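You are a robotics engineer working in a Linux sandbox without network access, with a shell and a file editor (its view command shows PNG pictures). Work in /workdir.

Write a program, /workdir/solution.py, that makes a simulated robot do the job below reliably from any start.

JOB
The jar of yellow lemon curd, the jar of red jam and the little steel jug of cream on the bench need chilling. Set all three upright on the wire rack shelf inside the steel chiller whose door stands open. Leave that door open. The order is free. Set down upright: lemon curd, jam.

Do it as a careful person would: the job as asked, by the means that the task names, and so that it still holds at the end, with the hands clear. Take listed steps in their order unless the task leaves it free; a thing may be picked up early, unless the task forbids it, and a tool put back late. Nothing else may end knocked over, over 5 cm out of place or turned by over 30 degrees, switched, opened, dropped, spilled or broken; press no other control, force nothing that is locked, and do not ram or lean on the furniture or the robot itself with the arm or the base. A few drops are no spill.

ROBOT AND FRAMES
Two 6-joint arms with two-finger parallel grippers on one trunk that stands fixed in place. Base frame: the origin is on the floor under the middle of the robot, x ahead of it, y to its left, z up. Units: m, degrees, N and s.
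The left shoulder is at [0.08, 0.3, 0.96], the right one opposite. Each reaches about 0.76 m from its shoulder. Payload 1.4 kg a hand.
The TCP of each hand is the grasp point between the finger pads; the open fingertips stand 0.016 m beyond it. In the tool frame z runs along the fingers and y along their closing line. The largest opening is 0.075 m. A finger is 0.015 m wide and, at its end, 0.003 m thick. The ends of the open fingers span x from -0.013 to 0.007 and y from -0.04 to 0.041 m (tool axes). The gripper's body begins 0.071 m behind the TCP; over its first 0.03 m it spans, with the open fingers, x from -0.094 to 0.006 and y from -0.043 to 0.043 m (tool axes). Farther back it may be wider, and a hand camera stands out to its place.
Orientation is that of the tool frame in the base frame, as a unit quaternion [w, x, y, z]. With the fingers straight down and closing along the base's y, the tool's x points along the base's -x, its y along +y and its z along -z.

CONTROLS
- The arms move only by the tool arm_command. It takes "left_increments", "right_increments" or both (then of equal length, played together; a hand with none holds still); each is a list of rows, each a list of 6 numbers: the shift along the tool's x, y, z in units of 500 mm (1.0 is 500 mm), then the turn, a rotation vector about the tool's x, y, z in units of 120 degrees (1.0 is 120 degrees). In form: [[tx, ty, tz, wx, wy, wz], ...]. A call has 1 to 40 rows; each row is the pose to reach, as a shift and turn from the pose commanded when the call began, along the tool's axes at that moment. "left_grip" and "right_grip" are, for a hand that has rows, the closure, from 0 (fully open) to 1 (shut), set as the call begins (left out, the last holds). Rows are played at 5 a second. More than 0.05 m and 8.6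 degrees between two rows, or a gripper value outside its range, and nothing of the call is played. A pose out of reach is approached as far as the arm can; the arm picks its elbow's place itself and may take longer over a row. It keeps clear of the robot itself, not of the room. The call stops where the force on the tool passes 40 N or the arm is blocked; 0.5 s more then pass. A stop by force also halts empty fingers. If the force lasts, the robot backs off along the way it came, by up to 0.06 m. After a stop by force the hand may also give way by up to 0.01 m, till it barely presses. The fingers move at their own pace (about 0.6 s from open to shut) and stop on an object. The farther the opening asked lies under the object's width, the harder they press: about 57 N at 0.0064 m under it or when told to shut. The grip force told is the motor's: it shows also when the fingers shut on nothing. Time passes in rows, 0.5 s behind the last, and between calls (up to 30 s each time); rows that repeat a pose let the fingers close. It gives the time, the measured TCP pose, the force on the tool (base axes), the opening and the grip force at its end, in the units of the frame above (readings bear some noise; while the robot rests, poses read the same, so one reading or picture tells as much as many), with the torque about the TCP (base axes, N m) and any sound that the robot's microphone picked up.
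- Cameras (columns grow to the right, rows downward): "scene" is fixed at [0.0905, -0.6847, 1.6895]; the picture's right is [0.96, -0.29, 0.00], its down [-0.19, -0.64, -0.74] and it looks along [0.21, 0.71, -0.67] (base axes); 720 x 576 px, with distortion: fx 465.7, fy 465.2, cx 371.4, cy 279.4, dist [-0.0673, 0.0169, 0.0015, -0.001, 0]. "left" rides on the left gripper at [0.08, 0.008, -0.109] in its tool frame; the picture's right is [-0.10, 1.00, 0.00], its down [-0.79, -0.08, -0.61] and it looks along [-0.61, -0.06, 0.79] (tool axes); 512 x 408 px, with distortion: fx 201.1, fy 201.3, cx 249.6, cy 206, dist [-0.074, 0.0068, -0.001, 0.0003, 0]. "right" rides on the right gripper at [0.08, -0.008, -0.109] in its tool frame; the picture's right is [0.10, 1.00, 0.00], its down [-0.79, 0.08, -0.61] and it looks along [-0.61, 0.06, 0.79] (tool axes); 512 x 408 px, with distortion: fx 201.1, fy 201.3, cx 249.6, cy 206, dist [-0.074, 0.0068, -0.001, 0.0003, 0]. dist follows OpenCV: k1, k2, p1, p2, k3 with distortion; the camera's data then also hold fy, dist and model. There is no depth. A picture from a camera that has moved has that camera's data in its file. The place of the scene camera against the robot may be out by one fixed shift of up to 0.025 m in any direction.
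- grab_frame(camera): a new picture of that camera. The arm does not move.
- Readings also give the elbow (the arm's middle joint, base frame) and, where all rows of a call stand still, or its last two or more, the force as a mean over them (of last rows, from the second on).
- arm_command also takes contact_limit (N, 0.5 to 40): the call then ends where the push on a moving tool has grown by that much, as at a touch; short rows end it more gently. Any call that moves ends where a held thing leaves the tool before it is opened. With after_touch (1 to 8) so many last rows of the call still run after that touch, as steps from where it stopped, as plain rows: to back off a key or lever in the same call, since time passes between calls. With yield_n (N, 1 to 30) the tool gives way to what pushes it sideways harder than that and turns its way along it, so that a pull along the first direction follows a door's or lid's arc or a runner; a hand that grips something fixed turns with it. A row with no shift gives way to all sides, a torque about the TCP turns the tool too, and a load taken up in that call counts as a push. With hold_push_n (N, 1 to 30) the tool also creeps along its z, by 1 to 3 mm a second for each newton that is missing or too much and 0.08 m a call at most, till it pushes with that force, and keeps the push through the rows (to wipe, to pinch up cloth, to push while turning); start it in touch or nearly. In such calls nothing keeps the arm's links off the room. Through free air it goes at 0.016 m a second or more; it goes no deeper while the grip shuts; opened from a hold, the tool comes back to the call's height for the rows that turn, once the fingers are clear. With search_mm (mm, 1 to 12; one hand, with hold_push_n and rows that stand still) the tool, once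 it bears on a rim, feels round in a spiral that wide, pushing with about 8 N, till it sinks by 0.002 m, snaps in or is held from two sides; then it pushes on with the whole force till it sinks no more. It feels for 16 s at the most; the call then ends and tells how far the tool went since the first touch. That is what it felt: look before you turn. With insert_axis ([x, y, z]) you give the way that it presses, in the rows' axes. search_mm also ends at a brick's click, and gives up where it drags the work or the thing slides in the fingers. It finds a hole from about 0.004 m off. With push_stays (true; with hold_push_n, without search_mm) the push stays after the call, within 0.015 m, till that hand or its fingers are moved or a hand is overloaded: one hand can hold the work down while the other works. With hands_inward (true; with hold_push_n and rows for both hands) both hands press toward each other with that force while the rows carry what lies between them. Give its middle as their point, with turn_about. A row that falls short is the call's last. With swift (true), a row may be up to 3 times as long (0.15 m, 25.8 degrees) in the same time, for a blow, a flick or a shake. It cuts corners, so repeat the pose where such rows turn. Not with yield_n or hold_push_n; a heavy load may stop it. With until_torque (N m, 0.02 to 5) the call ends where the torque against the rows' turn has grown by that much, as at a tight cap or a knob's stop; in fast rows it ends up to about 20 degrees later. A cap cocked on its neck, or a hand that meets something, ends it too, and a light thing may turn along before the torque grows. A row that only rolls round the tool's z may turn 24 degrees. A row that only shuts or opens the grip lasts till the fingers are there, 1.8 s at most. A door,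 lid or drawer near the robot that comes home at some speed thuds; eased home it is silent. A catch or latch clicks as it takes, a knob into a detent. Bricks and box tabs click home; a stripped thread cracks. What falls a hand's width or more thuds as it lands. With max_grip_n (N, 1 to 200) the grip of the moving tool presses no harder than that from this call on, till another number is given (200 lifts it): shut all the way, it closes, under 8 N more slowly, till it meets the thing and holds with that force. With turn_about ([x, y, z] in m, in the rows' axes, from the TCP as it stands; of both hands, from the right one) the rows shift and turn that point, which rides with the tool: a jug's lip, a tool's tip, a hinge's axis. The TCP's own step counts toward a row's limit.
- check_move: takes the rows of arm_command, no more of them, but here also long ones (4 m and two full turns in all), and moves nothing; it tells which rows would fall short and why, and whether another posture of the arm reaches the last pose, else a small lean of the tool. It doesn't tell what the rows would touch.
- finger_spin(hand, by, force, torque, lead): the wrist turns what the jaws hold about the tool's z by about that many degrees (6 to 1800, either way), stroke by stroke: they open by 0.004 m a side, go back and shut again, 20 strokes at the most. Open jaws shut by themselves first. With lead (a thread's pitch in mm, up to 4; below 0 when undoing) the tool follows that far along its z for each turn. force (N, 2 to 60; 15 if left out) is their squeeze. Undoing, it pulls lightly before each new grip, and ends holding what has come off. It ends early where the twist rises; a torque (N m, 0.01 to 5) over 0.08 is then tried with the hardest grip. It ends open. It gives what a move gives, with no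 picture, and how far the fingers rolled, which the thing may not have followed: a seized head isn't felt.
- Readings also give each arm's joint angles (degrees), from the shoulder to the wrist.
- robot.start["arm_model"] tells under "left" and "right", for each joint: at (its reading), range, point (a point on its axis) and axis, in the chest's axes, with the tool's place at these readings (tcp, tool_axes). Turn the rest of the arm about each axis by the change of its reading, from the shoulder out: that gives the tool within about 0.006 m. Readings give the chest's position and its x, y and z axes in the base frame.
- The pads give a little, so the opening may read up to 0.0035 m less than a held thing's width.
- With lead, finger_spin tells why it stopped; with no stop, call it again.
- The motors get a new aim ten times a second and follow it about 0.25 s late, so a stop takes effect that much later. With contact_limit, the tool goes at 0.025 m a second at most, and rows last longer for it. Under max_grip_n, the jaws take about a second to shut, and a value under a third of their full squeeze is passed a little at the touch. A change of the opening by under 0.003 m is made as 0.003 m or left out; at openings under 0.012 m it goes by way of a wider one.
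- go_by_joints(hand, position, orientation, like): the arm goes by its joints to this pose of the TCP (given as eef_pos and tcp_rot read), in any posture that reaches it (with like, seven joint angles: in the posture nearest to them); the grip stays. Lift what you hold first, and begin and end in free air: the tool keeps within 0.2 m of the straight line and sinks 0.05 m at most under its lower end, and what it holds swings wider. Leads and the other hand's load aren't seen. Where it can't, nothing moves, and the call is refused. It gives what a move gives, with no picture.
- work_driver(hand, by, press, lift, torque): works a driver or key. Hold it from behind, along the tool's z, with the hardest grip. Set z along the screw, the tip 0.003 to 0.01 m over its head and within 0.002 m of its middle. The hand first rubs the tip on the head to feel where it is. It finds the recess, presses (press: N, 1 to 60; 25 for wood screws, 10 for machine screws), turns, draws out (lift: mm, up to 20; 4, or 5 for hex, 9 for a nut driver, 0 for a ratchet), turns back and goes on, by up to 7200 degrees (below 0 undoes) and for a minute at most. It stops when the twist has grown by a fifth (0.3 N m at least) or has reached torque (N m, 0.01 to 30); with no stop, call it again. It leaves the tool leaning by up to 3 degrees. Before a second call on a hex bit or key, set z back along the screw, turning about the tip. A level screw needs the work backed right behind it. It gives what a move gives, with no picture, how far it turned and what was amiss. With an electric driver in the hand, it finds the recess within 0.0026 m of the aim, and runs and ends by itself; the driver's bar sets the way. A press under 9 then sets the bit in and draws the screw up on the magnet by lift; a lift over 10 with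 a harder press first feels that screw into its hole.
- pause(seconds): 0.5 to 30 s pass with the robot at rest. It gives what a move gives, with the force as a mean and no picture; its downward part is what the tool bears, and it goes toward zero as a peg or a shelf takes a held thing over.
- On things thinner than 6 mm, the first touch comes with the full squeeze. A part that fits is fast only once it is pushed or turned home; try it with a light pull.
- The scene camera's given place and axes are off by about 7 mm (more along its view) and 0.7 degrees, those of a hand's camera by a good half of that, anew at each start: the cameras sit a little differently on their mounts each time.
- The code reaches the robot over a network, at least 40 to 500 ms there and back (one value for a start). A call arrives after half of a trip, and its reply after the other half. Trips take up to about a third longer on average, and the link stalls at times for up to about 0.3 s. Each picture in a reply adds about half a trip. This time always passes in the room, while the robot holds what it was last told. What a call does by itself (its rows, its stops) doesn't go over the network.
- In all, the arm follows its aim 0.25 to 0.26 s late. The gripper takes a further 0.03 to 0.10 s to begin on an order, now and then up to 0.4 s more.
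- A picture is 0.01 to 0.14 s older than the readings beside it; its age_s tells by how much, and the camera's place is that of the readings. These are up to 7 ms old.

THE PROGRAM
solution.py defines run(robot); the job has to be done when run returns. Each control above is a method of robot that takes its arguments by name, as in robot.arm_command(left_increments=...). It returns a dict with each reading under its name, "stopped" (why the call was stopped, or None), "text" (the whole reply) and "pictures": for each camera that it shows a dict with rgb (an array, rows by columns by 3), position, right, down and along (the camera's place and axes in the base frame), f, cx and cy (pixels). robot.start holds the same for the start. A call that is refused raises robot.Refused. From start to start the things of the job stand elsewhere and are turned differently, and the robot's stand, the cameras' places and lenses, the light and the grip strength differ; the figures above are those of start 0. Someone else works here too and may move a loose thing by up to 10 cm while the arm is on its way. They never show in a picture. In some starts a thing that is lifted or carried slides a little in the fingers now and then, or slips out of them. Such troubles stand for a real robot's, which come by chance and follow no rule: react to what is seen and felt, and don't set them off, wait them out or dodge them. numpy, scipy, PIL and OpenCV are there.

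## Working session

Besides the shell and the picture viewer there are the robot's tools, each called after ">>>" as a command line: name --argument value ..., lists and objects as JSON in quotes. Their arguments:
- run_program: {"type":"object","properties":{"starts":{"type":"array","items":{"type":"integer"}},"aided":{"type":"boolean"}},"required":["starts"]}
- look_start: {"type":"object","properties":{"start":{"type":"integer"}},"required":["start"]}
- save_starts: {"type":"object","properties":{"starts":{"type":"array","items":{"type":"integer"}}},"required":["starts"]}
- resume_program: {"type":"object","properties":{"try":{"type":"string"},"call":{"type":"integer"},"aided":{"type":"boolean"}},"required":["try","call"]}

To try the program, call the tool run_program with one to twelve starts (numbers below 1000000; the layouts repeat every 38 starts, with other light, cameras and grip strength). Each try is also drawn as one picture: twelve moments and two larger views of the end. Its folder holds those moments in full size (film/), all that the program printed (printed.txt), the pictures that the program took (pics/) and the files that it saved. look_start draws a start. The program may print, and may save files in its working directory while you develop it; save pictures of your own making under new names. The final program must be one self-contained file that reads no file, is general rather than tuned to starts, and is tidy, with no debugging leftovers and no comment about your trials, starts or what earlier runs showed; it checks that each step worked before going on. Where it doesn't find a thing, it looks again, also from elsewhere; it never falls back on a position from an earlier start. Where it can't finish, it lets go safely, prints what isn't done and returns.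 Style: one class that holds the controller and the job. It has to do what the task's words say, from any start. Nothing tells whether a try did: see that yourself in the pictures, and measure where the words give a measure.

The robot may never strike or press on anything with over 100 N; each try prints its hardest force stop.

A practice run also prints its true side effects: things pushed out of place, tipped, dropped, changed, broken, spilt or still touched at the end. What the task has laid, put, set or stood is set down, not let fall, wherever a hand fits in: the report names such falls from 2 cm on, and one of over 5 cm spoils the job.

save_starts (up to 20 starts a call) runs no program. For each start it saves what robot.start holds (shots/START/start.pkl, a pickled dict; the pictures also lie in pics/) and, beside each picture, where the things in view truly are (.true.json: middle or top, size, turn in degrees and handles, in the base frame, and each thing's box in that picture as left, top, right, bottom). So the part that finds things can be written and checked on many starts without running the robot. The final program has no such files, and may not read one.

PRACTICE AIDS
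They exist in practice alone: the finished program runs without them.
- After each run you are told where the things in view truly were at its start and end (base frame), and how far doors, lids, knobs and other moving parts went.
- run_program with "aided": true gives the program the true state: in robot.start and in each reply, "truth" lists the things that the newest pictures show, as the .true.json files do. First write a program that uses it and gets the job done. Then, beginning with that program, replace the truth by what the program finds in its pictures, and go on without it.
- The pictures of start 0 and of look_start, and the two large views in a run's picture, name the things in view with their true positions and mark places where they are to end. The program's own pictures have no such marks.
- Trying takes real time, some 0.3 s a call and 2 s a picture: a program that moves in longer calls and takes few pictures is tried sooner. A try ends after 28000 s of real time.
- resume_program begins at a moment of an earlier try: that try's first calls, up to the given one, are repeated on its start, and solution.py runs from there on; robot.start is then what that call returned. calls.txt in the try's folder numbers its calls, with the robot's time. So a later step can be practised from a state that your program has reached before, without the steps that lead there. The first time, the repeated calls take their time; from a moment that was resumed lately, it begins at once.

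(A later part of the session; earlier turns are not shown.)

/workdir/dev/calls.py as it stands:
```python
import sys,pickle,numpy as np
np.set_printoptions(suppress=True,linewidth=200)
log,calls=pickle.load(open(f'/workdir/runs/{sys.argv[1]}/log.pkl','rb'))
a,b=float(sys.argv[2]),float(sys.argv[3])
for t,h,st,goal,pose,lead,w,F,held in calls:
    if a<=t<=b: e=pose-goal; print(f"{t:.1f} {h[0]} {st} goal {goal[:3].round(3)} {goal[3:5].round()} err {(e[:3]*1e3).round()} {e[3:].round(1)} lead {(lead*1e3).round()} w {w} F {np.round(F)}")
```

>>> run_program --starts '[1007,1009,1013,1015,1018,1000,1002,1004,1011,1016,1020,1023]' --aided true

```text
start 1007: the program ran to its end; ended at 226 s after 209 calls; force stops 0; side effects: none; picture: runs/064_start1007/film.png
truly, at the start (base frame, m): little milk jug middle [0.491, 0.218, 0.93], turned 99.0 degrees; lemon curd jar middle [0.501, 0.367, 0.957], turned 147.0 degrees; strawberry jam jar middle [0.495, 0.074, 0.957], turned 92.0 degrees; right dough roll middle [0.5, -0.161, 0.92], turned 90.0 degrees; small dough roll tray middle [0.5, -0.111, 0.906], turned -90.0 degrees; left dough roll middle [0.5, -0.061, 0.92], turned 90.0 degrees; dough prover door middle [0.598, -0.251, 1.106], turned to 0.0 degrees (shut 0.0, open 100.0); prover water dish middle [0.69, -0.34, 0.968], turned 90.0 degrees; water jug middle [0.536, -0.597, 0.965], turned -130.0 degrees; blast chiller door middle [0.296, 0.569, 1.105], turned to 90.0 degrees (shut 0.0, open 100.0); spare lids drawer middle [0.624, 0.33, 0.711], slid to 0.0 (shut 0.0, open 0.42); bulk cupboard left door middle [0.478, -0.208, 0.501], turned to 0.0 degrees (shut 0.0, open 100.0)
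truly, at the end (base frame, m): little milk jug middle [0.649, 0.214, 1.09], turned 153.0 degrees; lemon curd jar middle [0.645, 0.463, 1.117], turned 153.0 degrees; strawberry jam jar middle [0.65, 0.338, 1.117], turned 95.0 degrees; blast chiller door middle [0.296, 0.569, 1.105], turned to 90.0 degrees (shut 0.0, open 100.0); right dough roll middle [0.5, -0.161, 0.92], turned 90.0 degrees; small dough roll tray middle [0.5, -0.111, 0.906], turned -90.0 degrees; dough prover door middle [0.598, -0.251, 1.106], turned to 0.0 degrees (shut 0.0, open 100.0); left dough roll middle [0.5, -0.061, 0.92], turned 90.0 degrees; blast chiller switch middle [0.575, 0.17, 1.346], turned to 0.0 degrees (shut 0.0, open 24.0)
truly, parts that move: dough prover door turns from 0 (shut) to 100 (open) degrees: 0 at the start, 0 to 0 on the way, 0 at the end; blast chiller door turns from 0 (shut) to 100 (open) degrees: 90 at the start, 90 to 90 on the way, 90 at the end; spare lids drawer slides from 0 (shut) to 420 (open) mm: 0 at the start, 0 to 0 on the way, 0 at the end; bulk cupboard left door turns from 0 (shut) to 100 (open) degrees: 0 at the start, 0 to 0 on the way, 0 at the end; blast chiller switch turns from 0 (shut) to 24 (open) degrees: 0 at the start, 0 to 0 on the way, 0 at the end; mint leaves drawer slides from 0 (shut) to 115 (open) mm: 0 at the start, 0 to 0 on the way, 0 at the end
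225 END cpu 47

start 1009: the program ran to its end; ended at 449 s after 324 calls; force stops 0; side effects: none; picture: runs/064_start1009/film.png
truly, at the start (base frame, m): little milk jug middle [0.197, 0.512, 0.93], turned 61.0 degrees; lemon curd jar middle [0.024, 0.684, 0.957], turned -154.0 degrees; strawberry jam jar middle [0.312, 0.462, 0.957], turned -112.0 degrees; blast chiller switch middle [0.216, 0.598, 1.346], turned to 0.0 degrees (shut 0.0, open 24.0); left dough roll middle [0.364, 0.343, 0.92], turned 135.0 degrees; spare lids drawer middle [0.137, 0.746, 0.711], slid to 0.0 (shut 0.0, open 0.42); blast chiller door middle [-0.264, 0.682, 1.105], turned to 90.0 degrees (shut 0.0, open 100.0); small dough roll tray middle [0.4, 0.308, 0.906], turned -45.0 degrees; right dough roll middle [0.435, 0.272, 0.92], turned 135.0 degrees
truly, at the end (base frame, m): little milk jug middle [0.158, 0.781, 1.09], turned 23.0 degrees; blast chiller shelf top [0.219, 0.841, 1.06], turned 135.0 degrees; lemon curd jar middle [0.051, 0.871, 1.117], turned -158.0 degrees; strawberry jam jar middle [0.243, 0.691, 1.117], turned -122.0 degrees; left dough roll middle [0.364, 0.343, 0.92], turned 135.0 degrees; small dough roll tray middle [0.4, 0.308, 0.906], turned -45.0 degrees; blast chiller switch middle [0.216, 0.598, 1.346], turned to 0.0 degrees (shut 0.0, open 24.0); right dough roll middle [0.435, 0.272, 0.92], turned 135.0 degrees; dough prover door middle [0.53, 0.316, 1.106], turned to 0.0 degrees (shut 0.0, open 100.0)
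truly, parts that move: blast chiller switch turns from 0 (shut) to 24 (open) degrees: 0 at the start, 0 to 0 on the way, 0 at the end; spare lids drawer slides from 0 (shut) to 420 (open) mm: 0 at the start, 0 to 0 on the way, 0 at the end; blast chiller door turns from 0 (shut) to 100 (open) degrees: 90 at the start, 90 to 90 on the way, 90 at the end; dough prover door turns from 0 (shut) to 100 (open) degrees: 0 at the start, 0 to 0 on the way, 0 at the end; mint leaves drawer slides from 0 (shut) to 115 (open) mm: 0 at the start, 0 to 0 on the way, 0 at the end
43 MOVED lemon curd jar (12 76 0) tilt 0 survey
223 PLAN jug l 0.30 (-95 -220) h-12 p45 -> RELAY (-119) h-18
237 close jug (-4 -0 2) handle 176 
242 close jug (-3 1 1) handle 176 
245 close jug (-3 1 0) handle 176 
283 MOVED little milk jug (1 6 -40) tilt 0 survey
298 PLAN jug l 0.34 (-59 -124) h48 p35 -> RELAY (-80) h6
309 close jug (-2 -2 -0) handle -129 
358 MOVED little milk jug (0 8 -34) tilt 0 survey
447 END cpu 80

start 1013: the program ran to its end; ended at 429 s after 357 calls; force stops 0; side effects: none; picture: runs/064_start1013/film.png
truly, at the start (base frame, m): little milk jug middle [0.472, -0.141, 0.93], turned 13.0 degrees; lemon curd jar middle [0.435, 0.006, 0.957], turned 75.0 degrees; strawberry jam jar middle [0.493, -0.248, 0.957], turned 157.0 degrees; left dough roll middle [0.45, -0.364, 0.92], turned 90.0 degrees; small dough roll tray middle [0.45, -0.414, 0.906], turned -90.0 degrees; right dough roll middle [0.45, -0.464, 0.92], turned 90.0 degrees; blast chiller door middle [0.246, 0.519, 1.105], turned to 90.0 degrees (shut 0.0, open 100.0); spare lids drawer middle [0.574, 0.28, 0.711], slid to 0.0 (shut 0.0, open 0.42); dough prover door middle [0.548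, -0.301, 1.106], turned to 0.0 degrees (shut 0.0, open 100.0); prover water dish middle [0.64, -0.39, 0.968], turned 90.0 degrees; water jug middle [0.486, -0.647, 0.965], turned -130.0 degrees; bulk cupboard left door middle [0.428, -0.258, 0.501], turned to 0.0 degrees (shut 0.0, open 100.0)
truly, at the end (base frame, m): little milk jug middle [0.616, 0.419, 1.09], turned 29.0 degrees; lemon curd jar middle [0.605, 0.285, 1.117], turned 80.0 degrees; strawberry jam jar middle [0.601, 0.161, 1.117], turned 173.0 degrees; blast chiller door middle [0.246, 0.519, 1.105], turned to 90.0 degrees (shut 0.0, open 100.0); left dough roll middle [0.45, -0.364, 0.92], turned 90.0 degrees; dough prover door middle [0.548, -0.301, 1.106], turned to 0.0 degrees (shut 0.0, open 100.0); small dough roll tray middle [0.45, -0.414, 0.906], turned -90.0 degrees; right dough roll middle [0.45, -0.464, 0.92], turned 90.0 degrees; blast chiller switch middle [0.525, 0.12, 1.346], turned to 0.0 degrees (shut 0.0, open 24.0); mint leaves drawer middle [0.178, 0.489, 1.462], slid to 0.0 (shut 0.0, open 0.115)
truly, parts that move: blast chiller door turns from 0 (shut) to 100 (open) degrees: 90 at the start, 90 to 90 on the way, 90 at the end; spare lids drawer slides from 0 (shut) to 420 (open) mm: 0 at the start, 0 to 0 on the way, 0 at the end; dough prover door turns from 0 (shut) to 100 (open) degrees: 0 at the start, 0 to 0 on the way, 0 at the end; bulk cupboard left door turns from 0 (shut) to 100 (open) degrees: 0 at the start, 0 to 0 on the way, 0 at the end; blast chiller switch turns from 0 (shut) to 24 (open) degrees: 0 at the start, 0 to 0 on the way, 0 at the end; mint leaves drawer slides from 0 (shut) to 115 (open) mm: 0 at the start, 0 to 0 on the way, 0 at the end;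 dough prover switch turns from 0 (shut) to 24 (open) degrees: 0 at the start, 0 to 0 on the way, 0 at the end
62 TEXT pick and): the held thing left the tool; the comma (-95 -283 1023) []
Trouble: the lemon curd slipped out of the fingers.
223 survey lemon curd (124 -69 1)  
241 PLAN jam r 0.27 (-33 -534) h0 p20 -> RELAY (-520) h0
292 MOVED strawberry jam jar (2 8 -37) tilt 0 survey
338 TEXT put and): the held thing left the tool; the comma (-76 -475 1046) []
Trouble: the jam slipped out of the fingers.
428 END cpu 86

start 1015: the program ran to its end; ended at 361 s after 285 calls; force stops 0; side effects: none; picture: runs/064_start1015/film.png
truly, at the start (base frame, m): little milk jug middle [0.454, -0.159, 0.93], turned -86.0 degrees; blast chiller shelf top [0.65, 0.24, 1.06], turned 90.0 degrees; lemon curd jar middle [0.413, -0.003, 0.957], turned -106.0 degrees; strawberry jam jar middle [0.416, -0.266, 0.957], turned -168.0 degrees; left dough roll middle [0.4, -0.399, 0.92], turned 90.0 degrees; small dough roll tray middle [0.4, -0.449, 0.906], turned -90.0 degrees; right dough roll middle [0.4, -0.499, 0.92], turned 90.0 degrees; spare lids drawer middle [0.524, 0.23, 0.711], slid to 0.0 (shut 0.0, open 0.42); blast chiller door middle [0.196, 0.469, 1.105], turned to 90.0 degrees (shut 0.0, open 100.0); dough prover door middle [0.498, -0.351, 1.106], turned to 0.0 degrees (shut 0.0, open 100.0); prover water dish middle [0.59, -0.44, 0.968], turned 90.0 degrees; water jug middle [0.436, -0.697, 0.965], turned -130.0 degrees; bulk cupboard left door middle [0.378, -0.308, 0.501], turned to 0.0 degrees (shut 0.0, open 100.0)
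truly, at the end (base frame, m): little milk jug middle [0.563, 0.235, 1.09], turned -26.0 degrees; lemon curd jar middle [0.552, 0.363, 1.117], turned -99.0 degrees; strawberry jam jar middle [0.549, 0.12, 1.117], turned -149.0 degrees; blast chiller door middle [0.196, 0.469, 1.105], turned to 90.0 degrees (shut 0.0, open 100.0); left dough roll middle [0.4, -0.399, 0.92], turned 90.0 degrees; dough prover door middle [0.498, -0.351, 1.106], turned to 0.0 degrees (shut 0.0, open 100.0); small dough roll tray middle [0.4, -0.449, 0.906], turned -90.0 degrees; right dough roll middle [0.4, -0.499, 0.92], turned 90.0 degrees; blast chiller switch middle [0.475, 0.07, 1.346], turned to 0.0 degrees (shut 0.0, open 24.0); prover water dish middle [0.59, -0.44, 0.968], turned 90.0 degrees; mint leaves drawer middle [0.128, 0.439, 1.462], slid to 0.0 (shut 0.0, open 0.115)
truly, parts that move: spare lids drawer slides from 0 (shut) to 420 (open) mm: 0 at the start, 0 to 0 on the way, 0 at the end; blast chiller door turns from 0 (shut) to 100 (open) degrees: 90 at the start, 90 to 90 on the way, 90 at the end; dough prover door turns from 0 (shut) to 100 (open) degrees: 0 at the start, 0 to 0 on the way, 0 at the end; bulk cupboard left door turns from 0 (shut) to 100 (open) degrees: 0 at the start, 0 to 0 on the way, 0 at the end; blast chiller switch turns from 0 (shut) to 24 (open) degrees: 0 at the start, 0 to 0 on the way, 0 at the end; mint leaves drawer slides from 0 (shut) to 115 (open) mm: 0 at the start, 0 to 0 on the way, 0 at the end; dough prover switch turns from 0 (shut) to 24 (open) degrees: 0 at the start, 0 to 0 on the way, 0 at the end
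205 PLAN jug r 0.98 (-30 -387) h-24 p28 -> RELAY (-400) h6
262 MOVED little milk jug (-1 1 -32) tilt 0 survey
360 END cpu 67

start 1018: the program ran to its end; ended at 380 s after 328 calls; force stops 0; side effects: none; picture: runs/064_start1018/film.png
truly, at the start (base frame, m): little milk jug middle [0.446, -0.189, 0.93], turned 24.0 degrees; lemon curd jar middle [0.435, -0.015, 0.957], turned -169.0 degrees; strawberry jam jar middle [0.426, -0.301, 0.957], turned -21.0 degrees; left dough roll middle [0.4, -0.417, 0.92], turned 90.0 degrees; right dough roll middle [0.4, -0.517, 0.92], turned 90.0 degrees; small dough roll tray middle [0.4, -0.467, 0.906], turned -90.0 degrees; blast chiller door middle [0.196, 0.469, 1.105], turned to 90.0 degrees (shut 0.0, open 100.0); dough prover door middle [0.498, -0.351, 1.106], turned to 0.0 degrees (shut 0.0, open 100.0); water jug middle [0.436, -0.697, 0.965], turned -130.0 degrees; prover water dish middle [0.59, -0.44, 0.968], turned 90.0 degrees; spare lids drawer middle [0.524, 0.23, 0.711], slid to 0.0 (shut 0.0, open 0.42); dough prover switch middle [0.505, -0.51, 1.346], turned to 0.0 degrees (shut 0.0, open 24.0); blast chiller switch middle [0.475, 0.07, 1.346], turned to 0.0 degrees (shut 0.0, open 24.0)
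truly, at the end (base frame, m): little milk jug middle [0.563, 0.245, 1.09], turned 40.0 degrees; lemon curd jar middle [0.549, 0.363, 1.117], turned -167.0 degrees; strawberry jam jar middle [0.56, 0.116, 1.117], turned -9.0 degrees; blast chiller door middle [0.196, 0.469, 1.105], turned to 90.0 degrees (shut 0.0, open 100.0); left dough roll middle [0.4, -0.417, 0.92], turned 90.0 degrees; dough prover door middle [0.498, -0.351, 1.106], turned to 0.0 degrees (shut 0.0, open 100.0); small dough roll tray middle [0.4, -0.467, 0.906], turned -90.0 degrees; right dough roll middle [0.4, -0.517, 0.92], turned 90.0 degrees; blast chiller switch middle [0.475, 0.07, 1.346], turned to 0.0 degrees (shut 0.0, open 24.0); prover water dish middle [0.59, -0.44, 0.968], turned 90.0 degrees; mint leaves drawer middle [0.128, 0.439, 1.462], slid to 0.0 (shut 0.0, open 0.115)
truly, parts that move: blast chiller door turns from 0 (shut) to 100 (open) degrees: 90 at the start, 90 to 90 on the way, 90 at the end; dough prover door turns from 0 (shut) to 100 (open) degrees: 0 at the start, 0 to 0 on the way, 0 at the end; spare lids drawer slides from 0 (shut) to 420 (open) mm: 0 at the start, 0 to 0 on the way, 0 at the end; dough prover switch turns from 0 (shut) to 24 (open) degrees: 0 at the start, 0 to 0 on the way, 0 at the end; blast chiller switch turns from 0 (shut) to 24 (open) degrees: 0 at the start, 0 to 0 on the way, 0 at the end; mint leaves drawer slides from 0 (shut) to 115 (open) mm: 0 at the start, 0 to 0 on the way, 0 at the end
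51 MOVED lemon curd jar (-17 85 0) tilt 0 approach
51 close lemon curd (17 -85 1)  
Trouble: the lemon curd is no longer where it was.
100 sag lemon curd (6) ('(5 3 10)', 2)
166 TEXT put hand): the held thing left the tool; the comm (-74 -491 1089) []
Trouble: the jam slipped out of the fingers.
170 MOVED little milk jug (3 5 0) tilt 0 survey
170 MOVED strawberry jam jar (-16 51 0) tilt 0 survey
193 close jam (9 -4 7)  
207 TEXT put hand): the held thing left the tool; the comm (-60 -481 1078) []
Trouble: the jam slipped out of the fingers.
211 MOVED strawberry jam jar (2 4 0) tilt 0 survey
379 END cpu 83

start 1000: the program ran to its end; ended at 297 s after 222 calls; force stops 0; side effects: none; picture: runs/064_start1000/film.png
truly, at the start (base frame, m): little milk jug middle [0.521, 0.29, 0.93], turned 96.0 degrees; blast chiller shelf top [0.75, 0.44, 1.06], turned 90.0 degrees; lemon curd jar middle [0.538, 0.41, 0.957], turned -18.0 degrees; strawberry jam jar middle [0.526, 0.123, 0.957], turned 114.0 degrees; right dough roll middle [0.5, -0.133, 0.92], turned 90.0 degrees; small dough roll tray middle [0.5, -0.083, 0.906], turned -90.0 degrees; water jug middle [0.536, -0.497, 0.965], turned -130.0 degrees; left dough roll middle [0.5, -0.033, 0.92], turned 90.0 degrees; blast chiller door middle [0.296, 0.669, 1.105], turned to 90.0 degrees (shut 0.0, open 100.0); prover water dish middle [0.69, -0.24, 0.968], turned 90.0 degrees; dough prover door middle [0.598, -0.151, 1.106], turned to 0.0 degrees (shut 0.0, open 100.0); nutmeg pot middle [0.582, -0.372, 0.567], turned -86.0 degrees; bulk cupboard left door middle [0.478, -0.108, 0.501], turned to 0.0 degrees (shut 0.0, open 100.0)
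truly, at the end (base frame, m): little milk jug middle [0.654, 0.319, 1.09], turned 152.0 degrees; lemon curd jar middle [0.656, 0.442, 1.117], turned -24.0 degrees; strawberry jam jar middle [0.653, 0.568, 1.117], turned 117.0 degrees; right dough roll middle [0.5, -0.133, 0.92], turned 90.0 degrees; small dough roll tray middle [0.5, -0.083, 0.906], turned -90.0 degrees; dough prover door middle [0.598, -0.151, 1.106], turned to 0.0 degrees (shut 0.0, open 100.0); left dough roll middle [0.5, -0.033, 0.92], turned 90.0 degrees; blast chiller door middle [0.296, 0.669, 1.105], turned to 90.0 degrees (shut 0.0, open 100.0); water jug middle [0.536, -0.497, 0.965], turned -130.0 degrees; blast chiller switch middle [0.575, 0.27, 1.346], turned to 0.0 degrees (shut 0.0, open 24.0)
truly, parts that move: blast chiller door turns from 0 (shut) to 100 (open) degrees: 90 at the start, 90 to 90 on the way, 90 at the end; dough prover door turns from 0 (shut) to 100 (open) degrees: 0 at the start, 0 to 0 on the way, 0 at the end; bulk cupboard left door turns from 0 (shut) to 100 (open) degrees: 0 at the start, 0 to 0 on the way, 0 at the end; blast chiller switch turns from 0 (shut) to 24 (open) degrees: 0 at the start, 0 to 0 on the way, 0 at the end; dough prover switch turns from 0 (shut) to 24 (open) degrees: 0 at the start, 0 to 0 on the way, 0 at the end; spare lids drawer slides from 0 (shut) to 420 (open) mm: 0 at the start, 0 to 0 on the way, 0 at the end; mint leaves drawer slides from 0 (shut) to 115 (open) mm: 0 at the start, 0 to 0 on the way, 0 at the end
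295 END cpu 49

start 1002: the program ran to its end; ended at 257 s after 229 calls; force stops 0; side effects: none; picture: runs/064_start1002/film.png
truly, at the start (base frame, m): little milk jug middle [0.536, -0.025, 0.93], turned -86.0 degrees; lemon curd jar middle [0.521, 0.218, 0.957], turned 109.0 degrees; strawberry jam jar middle [0.512, -0.13, 0.957], turned -25.0 degrees; small dough roll tray middle [0.5, -0.299, 0.906], turned -90.0 degrees; left dough roll middle [0.5, -0.249, 0.92], turned 90.0 degrees; blast chiller door middle [0.296, 0.569, 1.105], turned to 90.0 degrees (shut 0.0, open 100.0); spare lids drawer middle [0.624, 0.33, 0.711], slid to 0.0 (shut 0.0, open 0.42); dough prover door middle [0.598, -0.251, 1.106], turned to 0.0 degrees (shut 0.0, open 100.0); water jug middle [0.536, -0.597, 0.965], turned -130.0 degrees; prover water dish middle [0.69, -0.34, 0.968], turned 90.0 degrees; bulk cupboard left door middle [0.478, -0.208, 0.501], turned to 0.0 degrees (shut 0.0, open 100.0)
truly, at the end (base frame, m): little milk jug middle [0.661, 0.206, 1.09], turned -53.0 degrees; lemon curd jar middle [0.65, 0.34, 1.117], turned 109.0 degrees; strawberry jam jar middle [0.647, 0.469, 1.117], turned -22.0 degrees; blast chiller door middle [0.296, 0.569, 1.105], turned to 90.0 degrees (shut 0.0, open 100.0); left dough roll middle [0.5, -0.249, 0.92], turned 90.0 degrees; small dough roll tray middle [0.5, -0.299, 0.906], turned -90.0 degrees; right dough roll middle [0.5, -0.349, 0.92], turned 90.0 degrees; dough prover door middle [0.598, -0.251, 1.106], turned to 0.0 degrees (shut 0.0, open 100.0); blast chiller switch middle [0.575, 0.17, 1.346], turned to 0.0 degrees (shut 0.0, open 24.0)
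truly, parts that move: blast chiller door turns from 0 (shut) to 100 (open) degrees: 90 at the start, 90 to 90 on the way, 90 at the end; spare lids drawer slides from 0 (shut) to 420 (open) mm: 0 at the start, 0 to 0 on the way, 0 at the end; dough prover door turns from 0 (shut) to 100 (open) degrees: 0 at the start, 0 to 0 on the way, 0 at the end; bulk cupboard left door turns from 0 (shut) to 100 (open) degrees: 0 at the start, 0 to 0 on the way, 0 at the end; blast chiller switch turns from 0 (shut) to 24 (open) degrees: 0 at the start, 0 to 0 on the way, 0 at the end; mint leaves drawer slides from 0 (shut) to 115 (open) mm: 0 at the start, 0 to 0 on the way, 0 at the end; dough prover switch turns from 0 (shut) to 24 (open) degrees: 0 at the start, 0 to 0 on the way, 0 at the end; silver pearls drawer slides from 0 (shut) to 115 (open) mm: 0 at the start, 0 to 0 on the way, 0 at the end
184 PLAN jug l 0.43 (-51 -353) h-30 p17 -> rack (-125) h0
256 END cpu 56

start 1004: the program ran to its end; ended at 248 s after 214 calls; force stops 0; side effects: none; picture: runs/064_start1004/film.png
truly, at the start (base frame, m): little milk jug middle [0.508, 0.285, 0.93], turned -78.0 degrees; blast chiller shelf top [0.75, 0.44, 1.06], turned 90.0 degrees; lemon curd jar middle [0.515, 0.483, 0.957], turned 148.0 degrees; strawberry jam jar middle [0.514, 0.182, 0.957], turned 3.0 degrees; water jug middle [0.536, -0.497, 0.965], turned -130.0 degrees; right dough roll middle [0.5, -0.039, 0.92], turned 90.0 degrees; left dough roll middle [0.5, 0.061, 0.92], turned 90.0 degrees; prover water dish middle [0.69, -0.24, 0.968], turned 90.0 degrees; small dough roll tray middle [0.5, 0.011, 0.906], turned -90.0 degrees; dough prover door middle [0.598, -0.151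, 1.106], turned to 0.0 degrees (shut 0.0, open 100.0); nutmeg pot middle [0.582, -0.372, 0.567], turned -86.0 degrees; spare lids drawer middle [0.624, 0.43, 0.711], slid to 0.0 (shut 0.0, open 0.42); blast chiller door middle [0.296, 0.669, 1.105], turned to 90.0 degrees (shut 0.0, open 100.0); bulk cupboard left door middle [0.478, -0.108, 0.501], turned to 0.0 degrees (shut 0.0, open 100.0)
truly, at the end (base frame, m): little milk jug middle [0.664, 0.436, 1.09], turned -32.0 degrees; lemon curd jar middle [0.651, 0.57, 1.117], turned 155.0 degrees; strawberry jam jar middle [0.651, 0.318, 1.117], turned 3.0 degrees; left dough roll middle [0.5, 0.061, 0.92], turned 90.0 degrees; dough prover door middle [0.598, -0.151, 1.106], turned to 0.0 degrees (shut 0.0, open 100.0); right dough roll middle [0.5, -0.039, 0.92], turned 90.0 degrees; blast chiller door middle [0.296, 0.669, 1.105], turned to 90.0 degrees (shut 0.0, open 100.0); water jug middle [0.536, -0.497, 0.965], turned -130.0 degrees; small dough roll tray middle [0.5, 0.011, 0.906], turned -90.0 degrees; blast chiller switch middle [0.575, 0.27, 1.346], turned to 0.0 degrees (shut 0.0, open 24.0)
truly, parts that move: dough prover door turns from 0 (shut) to 100 (open) degrees: 0 at the start, 0 to 0 on the way, 0 at the end; spare lids drawer slides from 0 (shut) to 420 (open) mm: 0 at the start, 0 to 0 on the way, 0 at the end; blast chiller door turns from 0 (shut) to 100 (open) degrees: 90 at the start, 90 to 90 on the way, 90 at the end; bulk cupboard left door turns from 0 (shut) to 100 (open) degrees: 0 at the start, 0 to 0 on the way, 0 at the end; blast chiller switch turns from 0 (shut) to 24 (open) degrees: 0 at the start, 0 to 0 on the way, 0 at the end; dough prover switch turns from 0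 (shut) to 24 (open) degrees: 0 at the start, 0 to 0 on the way, 0 at the end; mint leaves drawer slides from 0 (shut) to 115 (open) mm: 0 at the start, 0 to 0 on the way, 0 at the end
246 END cpu 45

start 1011: the program ran to its end; ended at 453 s after 337 calls; force stops 0; side effects: preserve tipped; preserve was dropped, not set down; picture: runs/064_start1011/film.png
truly, at the start (base frame, m): little milk jug middle [0.525, -0.084, 0.93], turned -140.0 degrees; blast chiller shelf top [0.75, 0.34, 1.06], turned 90.0 degrees; lemon curd jar middle [0.494, 0.152, 0.957], turned -137.0 degrees; strawberry jam jar middle [0.489, -0.195, 0.957], turned -62.0 degrees; left dough roll middle [0.5, -0.313, 0.92], turned 90.0 degrees; small dough roll tray middle [0.5, -0.363, 0.906], turned -90.0 degrees; right dough roll middle [0.5, -0.413, 0.92], turned 90.0 degrees; spare lids drawer middle [0.624, 0.33, 0.711], slid to 0.0 (shut 0.0, open 0.42); dough prover door middle [0.598, -0.251, 1.106], turned to 0.0 degrees (shut 0.0, open 100.0); prover water dish middle [0.69, -0.34, 0.968], turned 90.0 degrees; water jug middle [0.536, -0.597, 0.965], turned -130.0 degrees; blast chiller door middle [0.296, 0.569, 1.105], turned to 90.0 degrees (shut 0.0, open 100.0); bulk cupboard left door middle [0.478, -0.208, 0.501], turned to 0.0 degrees (shut 0.0, open 100.0)
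truly, at the end (base frame, m): little milk jug middle [0.652, 0.338, 1.09], turned -156.0 degrees; lemon curd jar middle [0.207, -0.046, 0.083], turned 154.0 degrees; strawberry jam jar middle [0.653, 0.212, 1.117], turned -45.0 degrees; blast chiller door middle [0.296, 0.569, 1.105], turned to 90.0 degrees (shut 0.0, open 100.0); left dough roll middle [0.5, -0.313, 0.92], turned 90.0 degrees; small dough roll tray middle [0.5, -0.363, 0.906], turned -90.0 degrees; right dough roll middle [0.5, -0.413, 0.92], turned 90.0 degrees; dough prover door middle [0.598, -0.251, 1.106], turned to 0.0 degrees (shut 0.0, open 100.0); blast chiller switch middle [0.575, 0.17, 1.346], turned to 0.0 degrees (shut 0.0, open 24.0)
truly, parts that move: spare lids drawer slides from 0 (shut) to 420 (open) mm: 0 at the start, 0 to 0 on the way, 0 at the end; dough prover door turns from 0 (shut) to 100 (open) degrees: 0 at the start, 0 to 0 on the way, 0 at the end; blast chiller door turns from 0 (shut) to 100 (open) degrees: 90 at the start, 90 to 90 on the way, 90 at the end; bulk cupboard left door turns from 0 (shut) to 100 (open) degrees: 0 at the start, 0 to 0 on the way, 0 at the end; blast chiller switch turns from 0 (shut) to 24 (open) degrees: 0 at the start, 0 to 0 on the way, 0 at the end; dough prover switch turns from 0 (shut) to 24 (open) degrees: 0 at the start, 0 to 0 on the way, 0 at the end; mint leaves drawer slides from 0 (shut) to 115 (open) mm: 0 at the start, 0 to 0 on the way, 0 at the end
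66 TEXT put and): the held thing left the tool; the comma (-66 -126 1142) []
Trouble: the lemon curd slipped out of the fingers.
70 MOVED lemon curd jar (-287 -198 -874) tilt 90 survey
70 survey lemon curd LOST
81 survey lemon curd LOST
92 survey lemon curd LOST
106 survey lemon curd LOST
119 survey lemon curd LOST
134 survey lemon curd LOST
152 survey lemon curd LOST
225 survey lemon curd LOST
234 survey lemon curd LOST
244 survey lemon curd LOST
257 survey lemon curd LOST
271 survey lemon curd LOST
285 survey lemon curd LOST
303 survey lemon curd LOST
377 survey lemon curd LOST
389 survey lemon curd LOST
399 survey lemon curd LOST
414 survey lemon curd LOST
428 survey lemon curd LOST
443 survey lemon curd LOST
452 survey lemon curd LOST
Not done: the lemon curd has not been seen to stand on the rack.
452 END cpu 131

start 1016: the program ran to its end; ended at 304 s after 256 calls; force stops 0; side effects: none; picture: runs/064_start1016/film.png
truly, at the start (base frame, m): little milk jug middle [0.484, -0.09, 0.93], turned 177.0 degrees; lemon curd jar middle [0.436, 0.037, 0.957], turned -173.0 degrees; strawberry jam jar middle [0.475, -0.188, 0.957], turned -178.0 degrees; left dough roll middle [0.45, -0.342, 0.92], turned 90.0 degrees; small dough roll tray middle [0.45, -0.392, 0.906], turned -90.0 degrees; right dough roll middle [0.45, -0.442, 0.92], turned 90.0 degrees; blast chiller door middle [0.246, 0.519, 1.105], turned to 90.0 degrees (shut 0.0, open 100.0); spare lids drawer middle [0.574, 0.28, 0.711], slid to 0.0 (shut 0.0, open 0.42); dough prover door middle [0.548, -0.301, 1.106], turned to 0.0 degrees (shut 0.0, open 100.0); prover water dish middle [0.64, -0.39, 0.968], turned 90.0 degrees; water jug middle [0.486, -0.647,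 0.965], turned -130.0 degrees; bulk cupboard left door middle [0.428, -0.258, 0.501], turned to 0.0 degrees (shut 0.0, open 100.0)
truly, at the end (base frame, m): little milk jug middle [0.595, 0.293, 1.09], turned 174.0 degrees; lemon curd jar middle [0.603, 0.165, 1.117], turned -173.0 degrees; strawberry jam jar middle [0.608, 0.416, 1.117], turned -146.0 degrees; blast chiller door middle [0.246, 0.519, 1.105], turned to 90.0 degrees (shut 0.0, open 100.0); left dough roll middle [0.45, -0.342, 0.92], turned 90.0 degrees; small dough roll tray middle [0.45, -0.392, 0.906], turned -90.0 degrees; dough prover door middle [0.548, -0.301, 1.106], turned to 0.0 degrees (shut 0.0, open 100.0); right dough roll middle [0.45, -0.442, 0.92], turned 90.0 degrees; blast chiller switch middle [0.525, 0.12, 1.346], turned to 0.0 degrees (shut 0.0, open 24.0); mint leaves drawer middle [0.178, 0.489, 1.462], slid to 0.0 (shut 0.0, open 0.115); prover water dish middle [0.64, -0.39, 0.968], turned 90.0 degrees
truly, parts that move: blast chiller door turns from 0 (shut) to 100 (open) degrees: 90 at the start, 90 to 90 on the way, 90 at the end; spare lids drawer slides from 0 (shut) to 420 (open) mm: 0 at the start, 0 to 0 on the way, 0 at the end; dough prover door turns from 0 (shut) to 100 (open) degrees: 0 at the start, 0 to 0 on the way, 0 at the end; bulk cupboard left door turns from 0 (shut) to 100 (open) degrees: 0 at the start, 0 to 0 on the way, 0 at the end; blast chiller switch turns from 0 (shut) to 24 (open) degrees: 0 at the start, 0 to 0 on the way, 0 at the end; mint leaves drawer slides from 0 (shut) to 115 (open) mm: 0 at the start, 0 to 0 on the way, 0 at the end; dough prover switch turns from 0 (shut) to 24 (open) degrees: 0 at the start, 0 to 0 on the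 way, 0 at the end
119 MOVED strawberry jam jar (-5 -49 0) tilt 0 approach
119 close jam (6 51 1)  
Trouble: the jam is no longer where it was.
303 END cpu 61

start 1020: the program ran to its end; ended at 258 s after 214 calls; force stops 0; side effects: none; picture: runs/064_start1020/film.png
truly, at the start (base frame, m): little milk jug middle [0.538, 0.317, 0.93], turned -109.0 degrees; blast chiller shelf top [0.75, 0.44, 1.06], turned 90.0 degrees; lemon curd jar middle [0.486, 0.504, 0.957], turned -177.0 degrees; strawberry jam jar middle [0.481, 0.178, 0.957], turned 91.0 degrees; water jug middle [0.536, -0.497, 0.965], turned -130.0 degrees; right dough roll middle [0.5, -0.031, 0.92], turned 90.0 degrees; blast chiller door middle [0.296, 0.669, 1.105], turned to 90.0 degrees (shut 0.0, open 100.0); prover water dish middle [0.69, -0.24, 0.968], turned 90.0 degrees; dough prover door middle [0.598, -0.151, 1.106], turned to 0.0 degrees (shut 0.0, open 100.0); small dough roll tray middle [0.5, 0.019, 0.906], turned -90.0 degrees; nutmeg pot middle [0.582, -0.372, 0.567], turned -86.0 degrees; left dough roll middle [0.5, 0.069, 0.92], turned 90.0 degrees; bulk cupboard left door middle [0.478, -0.108, 0.501], turned to 0.0 degrees (shut 0.0, open 100.0)
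truly, at the end (base frame, m): little milk jug middle [0.643, 0.431, 1.09], turned -153.0 degrees; lemon curd jar middle [0.647, 0.562, 1.117], turned -173.0 degrees; strawberry jam jar middle [0.649, 0.315, 1.117], turned 91.0 degrees; left dough roll middle [0.5, 0.069, 0.92], turned 90.0 degrees; dough prover door middle [0.598, -0.151, 1.106], turned to 0.0 degrees (shut 0.0, open 100.0); blast chiller door middle [0.296, 0.669, 1.105], turned to 90.0 degrees (shut 0.0, open 100.0); right dough roll middle [0.5, -0.031, 0.92], turned 90.0 degrees; water jug middle [0.536, -0.497, 0.965], turned -130.0 degrees; small dough roll tray middle [0.5, 0.019, 0.906], turned -90.0 degrees; blast chiller switch middle [0.575, 0.27, 1.346], turned to 0.0 degrees (shut 0.0, open 24.0)
truly, parts that move: blast chiller door turns from 0 (shut) to 100 (open) degrees: 90 at the start, 90 to 90 on the way, 90 at the end; dough prover door turns from 0 (shut) to 100 (open) degrees: 0 at the start, 0 to 0 on the way, 0 at the end; bulk cupboard left door turns from 0 (shut) to 100 (open) degrees: 0 at the start, 0 to 0 on the way, 0 at the end; blast chiller switch turns from 0 (shut) to 24 (open) degrees: 0 at the start, 0 to 0 on the way, 0 at the end; dough prover switch turns from 0 (shut) to 24 (open) degrees: 0 at the start, 0 to 0 on the way, 0 at the end; spare lids drawer slides from 0 (shut) to 420 (open) mm: 0 at the start, 0 to 0 on the way, 0 at the end; mint leaves drawer slides from 0 (shut) to 115 (open) mm: 0 at the start, 0 to 0 on the way, 0 at the end
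178 PLAN jug l 0.52 (-45 -113) h30 p17 -> rack (0) h0
257 END cpu 45

start 1023: the program ran to its end; ended at 397 s after 334 calls; force stops 0; side effects: none; picture: runs/064_start1023/film.png
truly, at the start (base frame, m): little milk jug middle [0.492, -0.257, 0.93], turned 83.0 degrees; blast chiller shelf top [0.75, 0.19, 1.06], turned 90.0 degrees; lemon curd jar middle [0.54, -0.041, 0.957], turned 111.0 degrees; strawberry jam jar middle [0.55, -0.361, 0.957], turned -4.0 degrees; blast chiller door middle [0.296, 0.419, 1.105], turned to 90.0 degrees (shut 0.0, open 100.0); left dough roll middle [0.5, -0.489, 0.92], turned 90.0 degrees; small dough roll tray middle [0.5, -0.539, 0.906], turned -90.0 degrees; spare lids drawer middle [0.624, 0.18, 0.711], slid to 0.0 (shut 0.0, open 0.42); right dough roll middle [0.5, -0.589, 0.92], turned 90.0 degrees; dough prover door middle [0.598, -0.401, 1.106], turned to -0.0 degrees (shut 0.0, open 100.0); bulk cupboard left door middle [0.478, -0.358, 0.501], turned to 0.0 degrees (shut 0.0, open 100.0); prover water dish middle [0.69, -0.49, 0.968], turned 90.0 degrees
truly, at the end (base frame, m): little milk jug middle [0.647, 0.193, 1.09], turned 156.0 degrees; lemon curd jar middle [0.656, 0.059, 1.117], turned 112.0 degrees; strawberry jam jar middle [0.652, 0.314, 1.117], turned 29.0 degrees; blast chiller door middle [0.296, 0.419, 1.105], turned to 90.0 degrees (shut 0.0, open 100.0); left dough roll middle [0.5, -0.489, 0.92], turned 90.0 degrees; dough prover door middle [0.598, -0.401, 1.106], turned to -0.0 degrees (shut 0.0, open 100.0); mint leaves drawer middle [0.228, 0.389, 1.462], slid to 0.0 (shut 0.0, open 0.115); small dough roll tray middle [0.5, -0.539, 0.906], turned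 -90.0 degrees; right dough roll middle [0.5, -0.589, 0.92], turned 90.0 degrees
truly, parts that move: blast chiller door turns from 0 (shut) to 100 (open) degrees: 90 at the start, 90 to 90 on the way, 90 at the end; spare lids drawer slides from 0 (shut) to 420 (open) mm: 0 at the start, 0 to 0 on the way, 0 at the end; dough prover door turns from 0 (shut) to 100 (open) degrees: -0 at the start, -0 to -0 on the way, -0 at the end; bulk cupboard left door turns from 0 (shut) to 100 (open) degrees: 0 at the start, 0 to 0 on the way, 0 at the end; mint leaves drawer slides from 0 (shut) to 115 (open) mm: 0 at the start, 0 to 0 on the way, 0 at the end; blast chiller switch turns from 0 (shut) to 24 (open) degrees: 0 at the start, 0 to 0 on the way, 0 at the end; silver pearls drawer slides from 0 (shut) to 115 (open) mm: 0 at the start, 0 to 0 on the way, 0 at the end; dough prover switch turns from 0 (shut) to 24 (open) degrees: 0 at the start, 0 to 0 on the way, 0 at the end
66 TEXT pick and): the held thing left the tool; the comma (-50 -230 1025) []
Trouble: the lemon curd slipped out of the fingers.
72 MOVED lemon curd jar (-7 -6 0) tilt 0 survey
243 PLAN jam r 0.30 (-30 -552) h0 p20 -> RELAY (-440) h0
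293 MOVED strawberry jam jar (4 4 -30) tilt 0 survey
396 END cpu 75
```

View /workdir/runs/064_start1011/film.png

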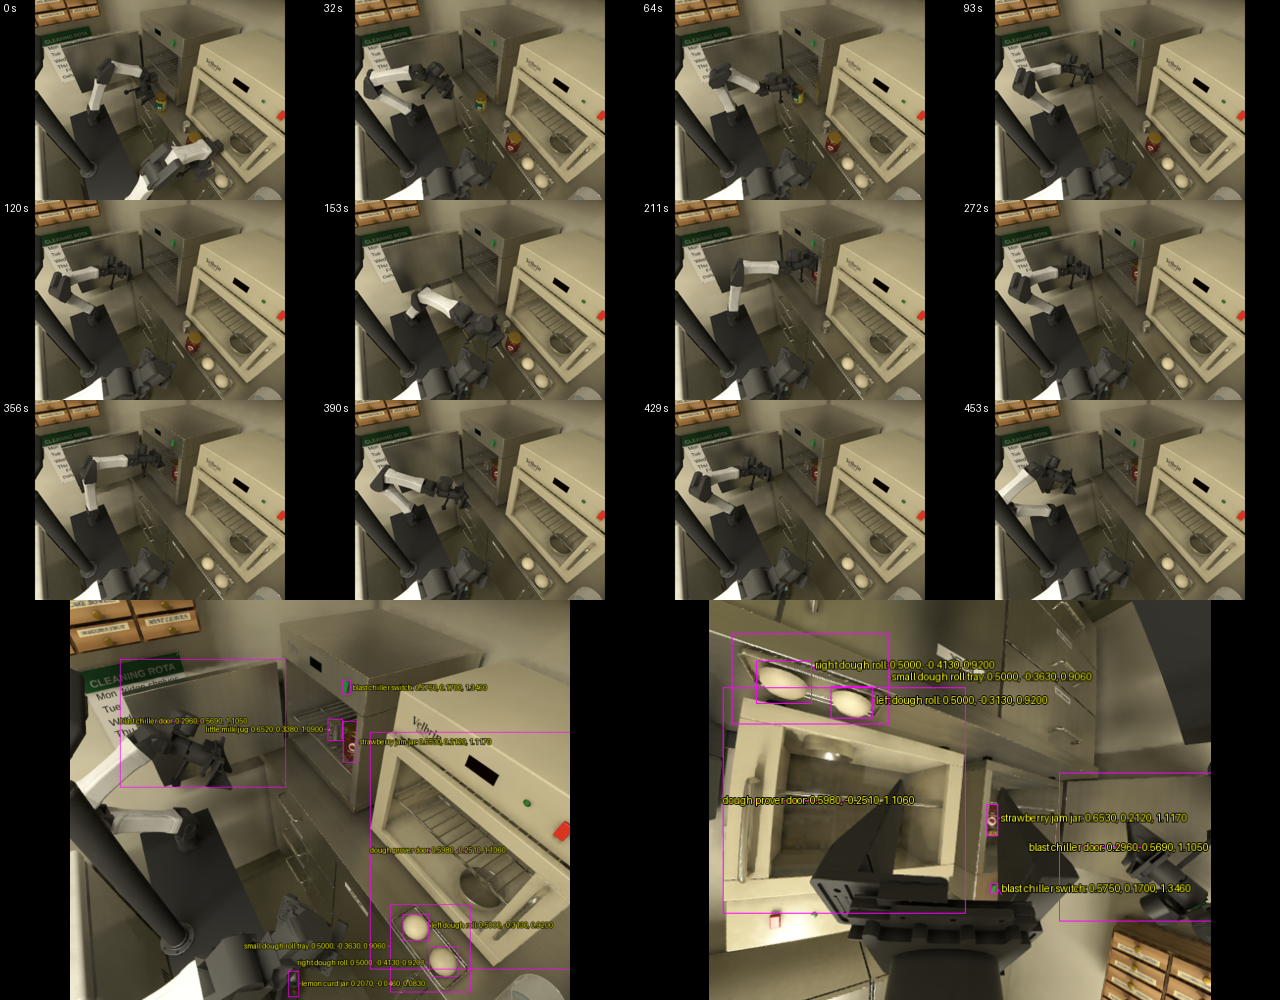

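```bash
cd /workdir && python dev/calls.py 064_start1011 50 72 2>&1 | cut -c1-220 | tail -40
```

```text
51.0 l approach goal [-0.107 -0.188  1.001] [-0.  2.] err [-0. -1. -1.] [ 0.1 -0.1 -0.2] lead [-2. -1.  3.] w 0.075 F [-4.  1. -1.]
52.1 l approach goal [-0.097 -0.188  1.001] [-0.  2.] err [1. 0. 4.] [ 0.2 -0.7 -0.7] lead [-3. -0.  3.] w 0.075 F [-4.  2.  1.]
53.4 l approach goal [-0.086 -0.187  1.001] [0. 2.] err [-0. -1. -1.] [-0.   0.2  0.3] lead [ 0. -1.  2.] w 0.075 F [-0. -1. -0.]
56.1 l pick goal [-0.086 -0.187  1.016] [0. 2.] err [ -0.   0. -15.] [-0.1  1.9  0.9] lead [-1. -0.  2.] w 0.0631 F [ 1. -2. -5.]
56.9 l pick goal [-0.086 -0.187  1.016] [0. 2.] err [ -2.   1. -14.] [-0.4  2.5  1.3] lead [-16.   0.   1.] w 0.0631 F [-0. -1. -3.]
57.8 l pick goal [-0.086 -0.187  1.016] [0. 2.] err [ -3.   1. -13.] [-0.2  2.7  1.3] lead [-30.  -0.   2.] w 0.0631 F [ 0.  0. -7.]
58.6 l pick goal [-0.086 -0.187  1.016] [0. 2.] err [-3.  0. -9.] [-0.3  1.8  1.2] lead [-44.  -1.   3.] w 0.0631 F [-1.  0. -8.]
59.5 l pick goal [-0.086 -0.187  1.016] [0. 2.] err [-2.  2. -7.] [0.5 1.3 1. ] lead [-54.   1.   3.] w 0.0631 F [ 1. -0. -7.]
60.3 l pick goal [-0.086 -0.187  1.016] [0. 2.] err [-0.  1. -1.] [ 0.2 -0.1  0. ] lead [-60.  -0.   4.] w 0.0631 F [ 1. -1. -4.]
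61.1 l pick goal [-0.086 -0.187  1.026] [0. 2.] err [1. 0. 1.] [ 0.1 -0.8 -0.2] lead [-61.  -2.   4.] w 0.0631 F [ -0.   0. -11.]
62.8 l put goal [-0.076 -0.165  1.027] [-7.  2.] err [ 3. -2.  6.] [ 0.2 -0.1 -2.7] lead [-59.  -2.   3.] w 0.0631 F [ 4. -2. -7.]
63.7 l put goal [-0.075 -0.13   1.029] [-13.   2.] err [-1. -3. -3.] [ 0.2  1.  -3. ] lead [-54.  -3.   1.] w 0.0631 F [ 5. -1. -5.]
64.6 l put goal [-0.072 -0.128  1.074] [-9.  2.] err [-1. -3. -8.] [-1.3  0.7  0.4] lead [-57.  -3.   0.] w 0.0631 F [ -1.   0. -10.]
65.5 l put goal [-0.069 -0.127  1.108] [-6.  2.] err [ 3. -1.  5.] [ 0.1 -0.9  0.8] lead [-64.   0.  -0.] w 0.0642 F [ 0.  0. -7.]
66.3 l put goal [-0.066 -0.126  1.142] [-3.  2.] err [-0. -2. 16.] [-2.9 -8.8 -0.2] lead [-60.   2.  -2.] w 0.0 F [3. 0. 2.]
69.3 l recover goal [-0.066 -0.128  1.158] [-6. -7.] err [-0.  0. -1.] [-0.1  0.1 -0.1] lead [0. 0. 0.] w 0.075 F [1. 0. 2.]
70.5 l step_clear goal [-0.064 -0.143  1.168] [-5. -8.] err [-2.  1. -7.] [-0.2  0.9 -0.1] lead [-1. -0.  0.] w 0.075 F [-2.  2. -0.]
```

```bash
cd /workdir && cat dev/slips.py | head -60; for r in 064_start1013:58:64 064_start1013:330:340 064_start1018:160:168 064_start1018:201:209 064_start1023:61:68; do IFS=: read a b c <<< "$r"; echo $a; python dev/calls.py $a $b $c | cut -c1-170; done
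```

```text
import glob,pickle,numpy as np,sys,os
np.set_printoptions(suppress=True,linewidth=200)
carries=0
for f in sorted(glob.glob('runs/0[4-9]*/log.pkl')):
    try: log,calls=pickle.load(open(f,'rb'))
    except Exception as e: continue
    txt=open(os.path.dirname(f)+'/printed.txt').read()
    prev=None;t0=None
    for i,c in enumerate(calls):
        if len(c)<9: break
        t,h,st,goal,pose,lead,w,F,held=c
        if held and not prev: t0=t;p0=pose;carries+=1
        if prev and not held and st!='set_down':
            print(f[5:-8],prev,st,f't {t:.0f} since {t-t0:.1f} z {pose[2]-(0.938 if prev=="jug" else 1.0):.3f} prevz {calls[i-1][4][2]-(0.938 if prev=="jug" else 1.0):.3f} xy {pose[:2].round(3)} pitch {pose[4]:.0f} w {w} wprev {calls[i-1][6]}')
        prev=held
print(carries)
064_start1013
58.6 l pick goal [-0.095 -0.283  1.013] [0. 2.] err [ -1.   1. -11.] [-0.5  1.7  1.8] lead [-11.   0.   1.] w 0.0636 F [ 1. -2. -6.]
59.4 l pick goal [-0.095 -0.283  1.013] [0. 2.] err [ -1.   2. -11.] [-0.2  1.5  2.3] lead [-23.  -0.   1.] w 0.0636 F [ 4. -4. -7.]
60.3 l pick goal [-0.095 -0.283  1.013] [0. 2.] err [ -1.   2. -10.] [0.  1.5 2.1] lead [-34.  -1.   1.] w 0.0636 F [ 2. -3. -8.]
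61.1 l pick goal [-0.095 -0.283  1.013] [0. 2.] err [-0.  2. -1.] [0.3 0.1 0.3] lead [-44.  -2.   0.] w 0.0636 F [ 3. -3. -6.]
62.5 l pick goal [-0.095 -0.283  1.023] [0. 2.] err [ 1. -1. 35.] [ 0.1 -4.1 -5.4] lead [-45.  -4.   0.] w 0.0 F [-0.  0. -0.]
064_start1013
330.3 l pick goal [-0.08  -0.517  1.014] [-24.   2.] err [  0.  -1. -13.] [-0.1  1.2  0.5] lead [-8.  0. -1.] w 0.0634 F [ 3. -5. -5.]
331.2 l pick goal [-0.08  -0.517  1.014] [-24.   2.] err [ -1.   0. -13.] [-0.1  1.5  1. ] lead [-21.   0.  -2.] w 0.0634 F [ 1. -1. -5.]
332.0 l pick goal [-0.08  -0.517  1.014] [-24.   2.] err [ -1.   1. -12.] [-0.1  1.6  1.4] lead [-34.   1.  -3.] w 0.0634 F [  6. -10.  -5.]
332.9 l pick goal [-0.08  -0.517  1.014] [-24.   2.] err [ -1.   2. -11.] [-0.   1.7  1.6] lead [-45.   1.  -3.] w 0.0634 F [ 3. -8. -6.]
333.7 l pick goal [-0.08  -0.517  1.014] [-24.   2.] err [ -1.   3. -11.] [0.1 1.6 1.7] lead [-56.  -0.  -3.] w 0.0634 F [ 5. -7. -6.]
334.6 l pick goal [-0.08  -0.517  1.014] [-24.   2.] err [-1.  3. -8.] [-0.2  1.2  1. ] lead [-67.  -1.  -3.] w 0.0634 F [ 2. -2. -7.]
335.4 l pick goal [-0.08  -0.517  1.014] [-24.   2.] err [-1.  2. -4.] [0.1 0.5 0.5] lead [-75.  -2.  -4.] w 0.0634 F [ 2. -2. -8.]
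336.3 l pick goal [-0.08  -0.517  1.024] [-24.   2.] err [ 3. -3. 22.] [-0.  -3.7 -2.9] lead [-79.  -3.  -3.] w 0.0647 F [ 2. -3. -4.]
337.7 l put goal [-0.076 -0.475  1.046] [-26.  -1.] err [ -2. -43.  43.] [ 2.3 -5.3 -4.2] lead [-58.  -3.  -2.] w 0.0 F [-0.  1. -0.]
064_start1018
160.4 r pick goal [-0.052 -0.541  1.015] [-12.   6.] err [ -4.  -1. -13.] [ 0.1  2.8 -1. ] lead [-33.  -0.   2.] w 0.0633 F [ 1.  0. -7.]
161.2 r pick goal [-0.052 -0.541  1.015] [-12.   6.] err [-3. -1. -9.] [ 0.1  2.1 -0.8] lead [-46.   0.   2.] w 0.0633 F [-2. -1. -7.]
162.0 r pick goal [-0.052 -0.541  1.015] [-12.   6.] err [-1. -1. -1.] [-0.1  0.3  0. ] lead [-56.   1.   2.] w 0.0633 F [-0.  1. -3.]
162.8 r pick goal [-0.052 -0.541  1.025] [-12.   6.] err [ 1. -0.  1.] [-0.1 -0.5  0.3] lead [-57.   2.   3.] w 0.0633 F [ -2.   0. -10.]
164.4 r put goal [-0.07  -0.527  1.066] [-20.   5.] err [ 5. -1. 10.] [ 0.3 -2.9 -1.6] lead [-56.   2.   3.] w 0.0633 F [ 1. -2. -9.]
165.7 r put goal [-0.074 -0.491  1.089] [-23.   4.] err [ 3. -3. 35.] [-0.1 -5.3  2.9] lead [-46.  -0.   1.] w 0.0 F [1. 1. 2.]
064_start1018
201.1 r pick goal [-0.061 -0.494  1.021] [-12.   6.] err [ -3.  -2. -11.] [ 0.1  2.2 -1.5] lead [-31.   0.   2.] w 0.0621 F [ 1.  1. -5.]
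202.0 r pick goal [-0.061 -0.494  1.021] [-12.   6.] err [-3. -2. -8.] [-0.2  1.8 -1.2] lead [-42.   1.   2.] w 0.0621 F [ 2.  1. -8.]
202.8 r pick goal [-0.061 -0.494  1.021] [-12.   6.] err [-1.  0.  1.] [-0.1 -0.2 -0. ] lead [-51.   3.   2.] w 0.0621 F [-1. -2. -4.]
203.6 r pick goal [-0.061 -0.494  1.031] [-12.   6.] err [2. 0. 2.] [-0.1 -0.9  0.5] lead [-50.   3.   2.] w 0.0621 F [ 0. -1. -8.]
206.9 r put goal [-0.06  -0.481  1.078] [-10.   5.] err [ 6.  2. 35.] [-0.1 -5.9  4. ] lead [-48.   3.   2.] w 0.0 F [1. 0. 1.]
064_start1023
61.5 l pick goal [-0.035 -0.23   1.015] [0. 6.] err [ -0.   1. -11.] [-0.2  1.6  1.4] lead [-20.   2.  -2.] w 0.0629 F [ 4. -5. -6.]
62.4 l pick goal [-0.035 -0.23   1.015] [0. 6.] err [ -2.   0. -11.] [-0.   1.6  1.6] lead [-31.   1.  -3.] w 0.0629 F [ 4. -3. -6.]
63.2 l pick goal [-0.035 -0.23   1.015] [0. 6.] err [ -2.   3. -10.] [-0.   1.7  1.6] lead [-42.   2.  -3.] w 0.0629 F [ 4. -5. -5.]
64.1 l pick goal [-0.035 -0.23   1.015] [0. 6.] err [-2.  2. -7.] [0.1 0.8 1. ] lead [-52.  -0.  -4.] w 0.0629 F [ 2. -3. -6.]
65.0 l pick goal [-0.035 -0.23   1.015] [0. 6.] err [-1.  2. -4.] [0.1 0.3 0.4] lead [-59.  -2.  -3.] w 0.0629 F [ 3. -4. -6.]
66.5 l pick goal [-0.05  -0.23   1.025] [0. 6.] err [ 6. -1. 41.] [ 0.2 -5.2 -5.3] lead [-64.  -3.  -3.] w 0.0 F [-3.  2. -1.]
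```

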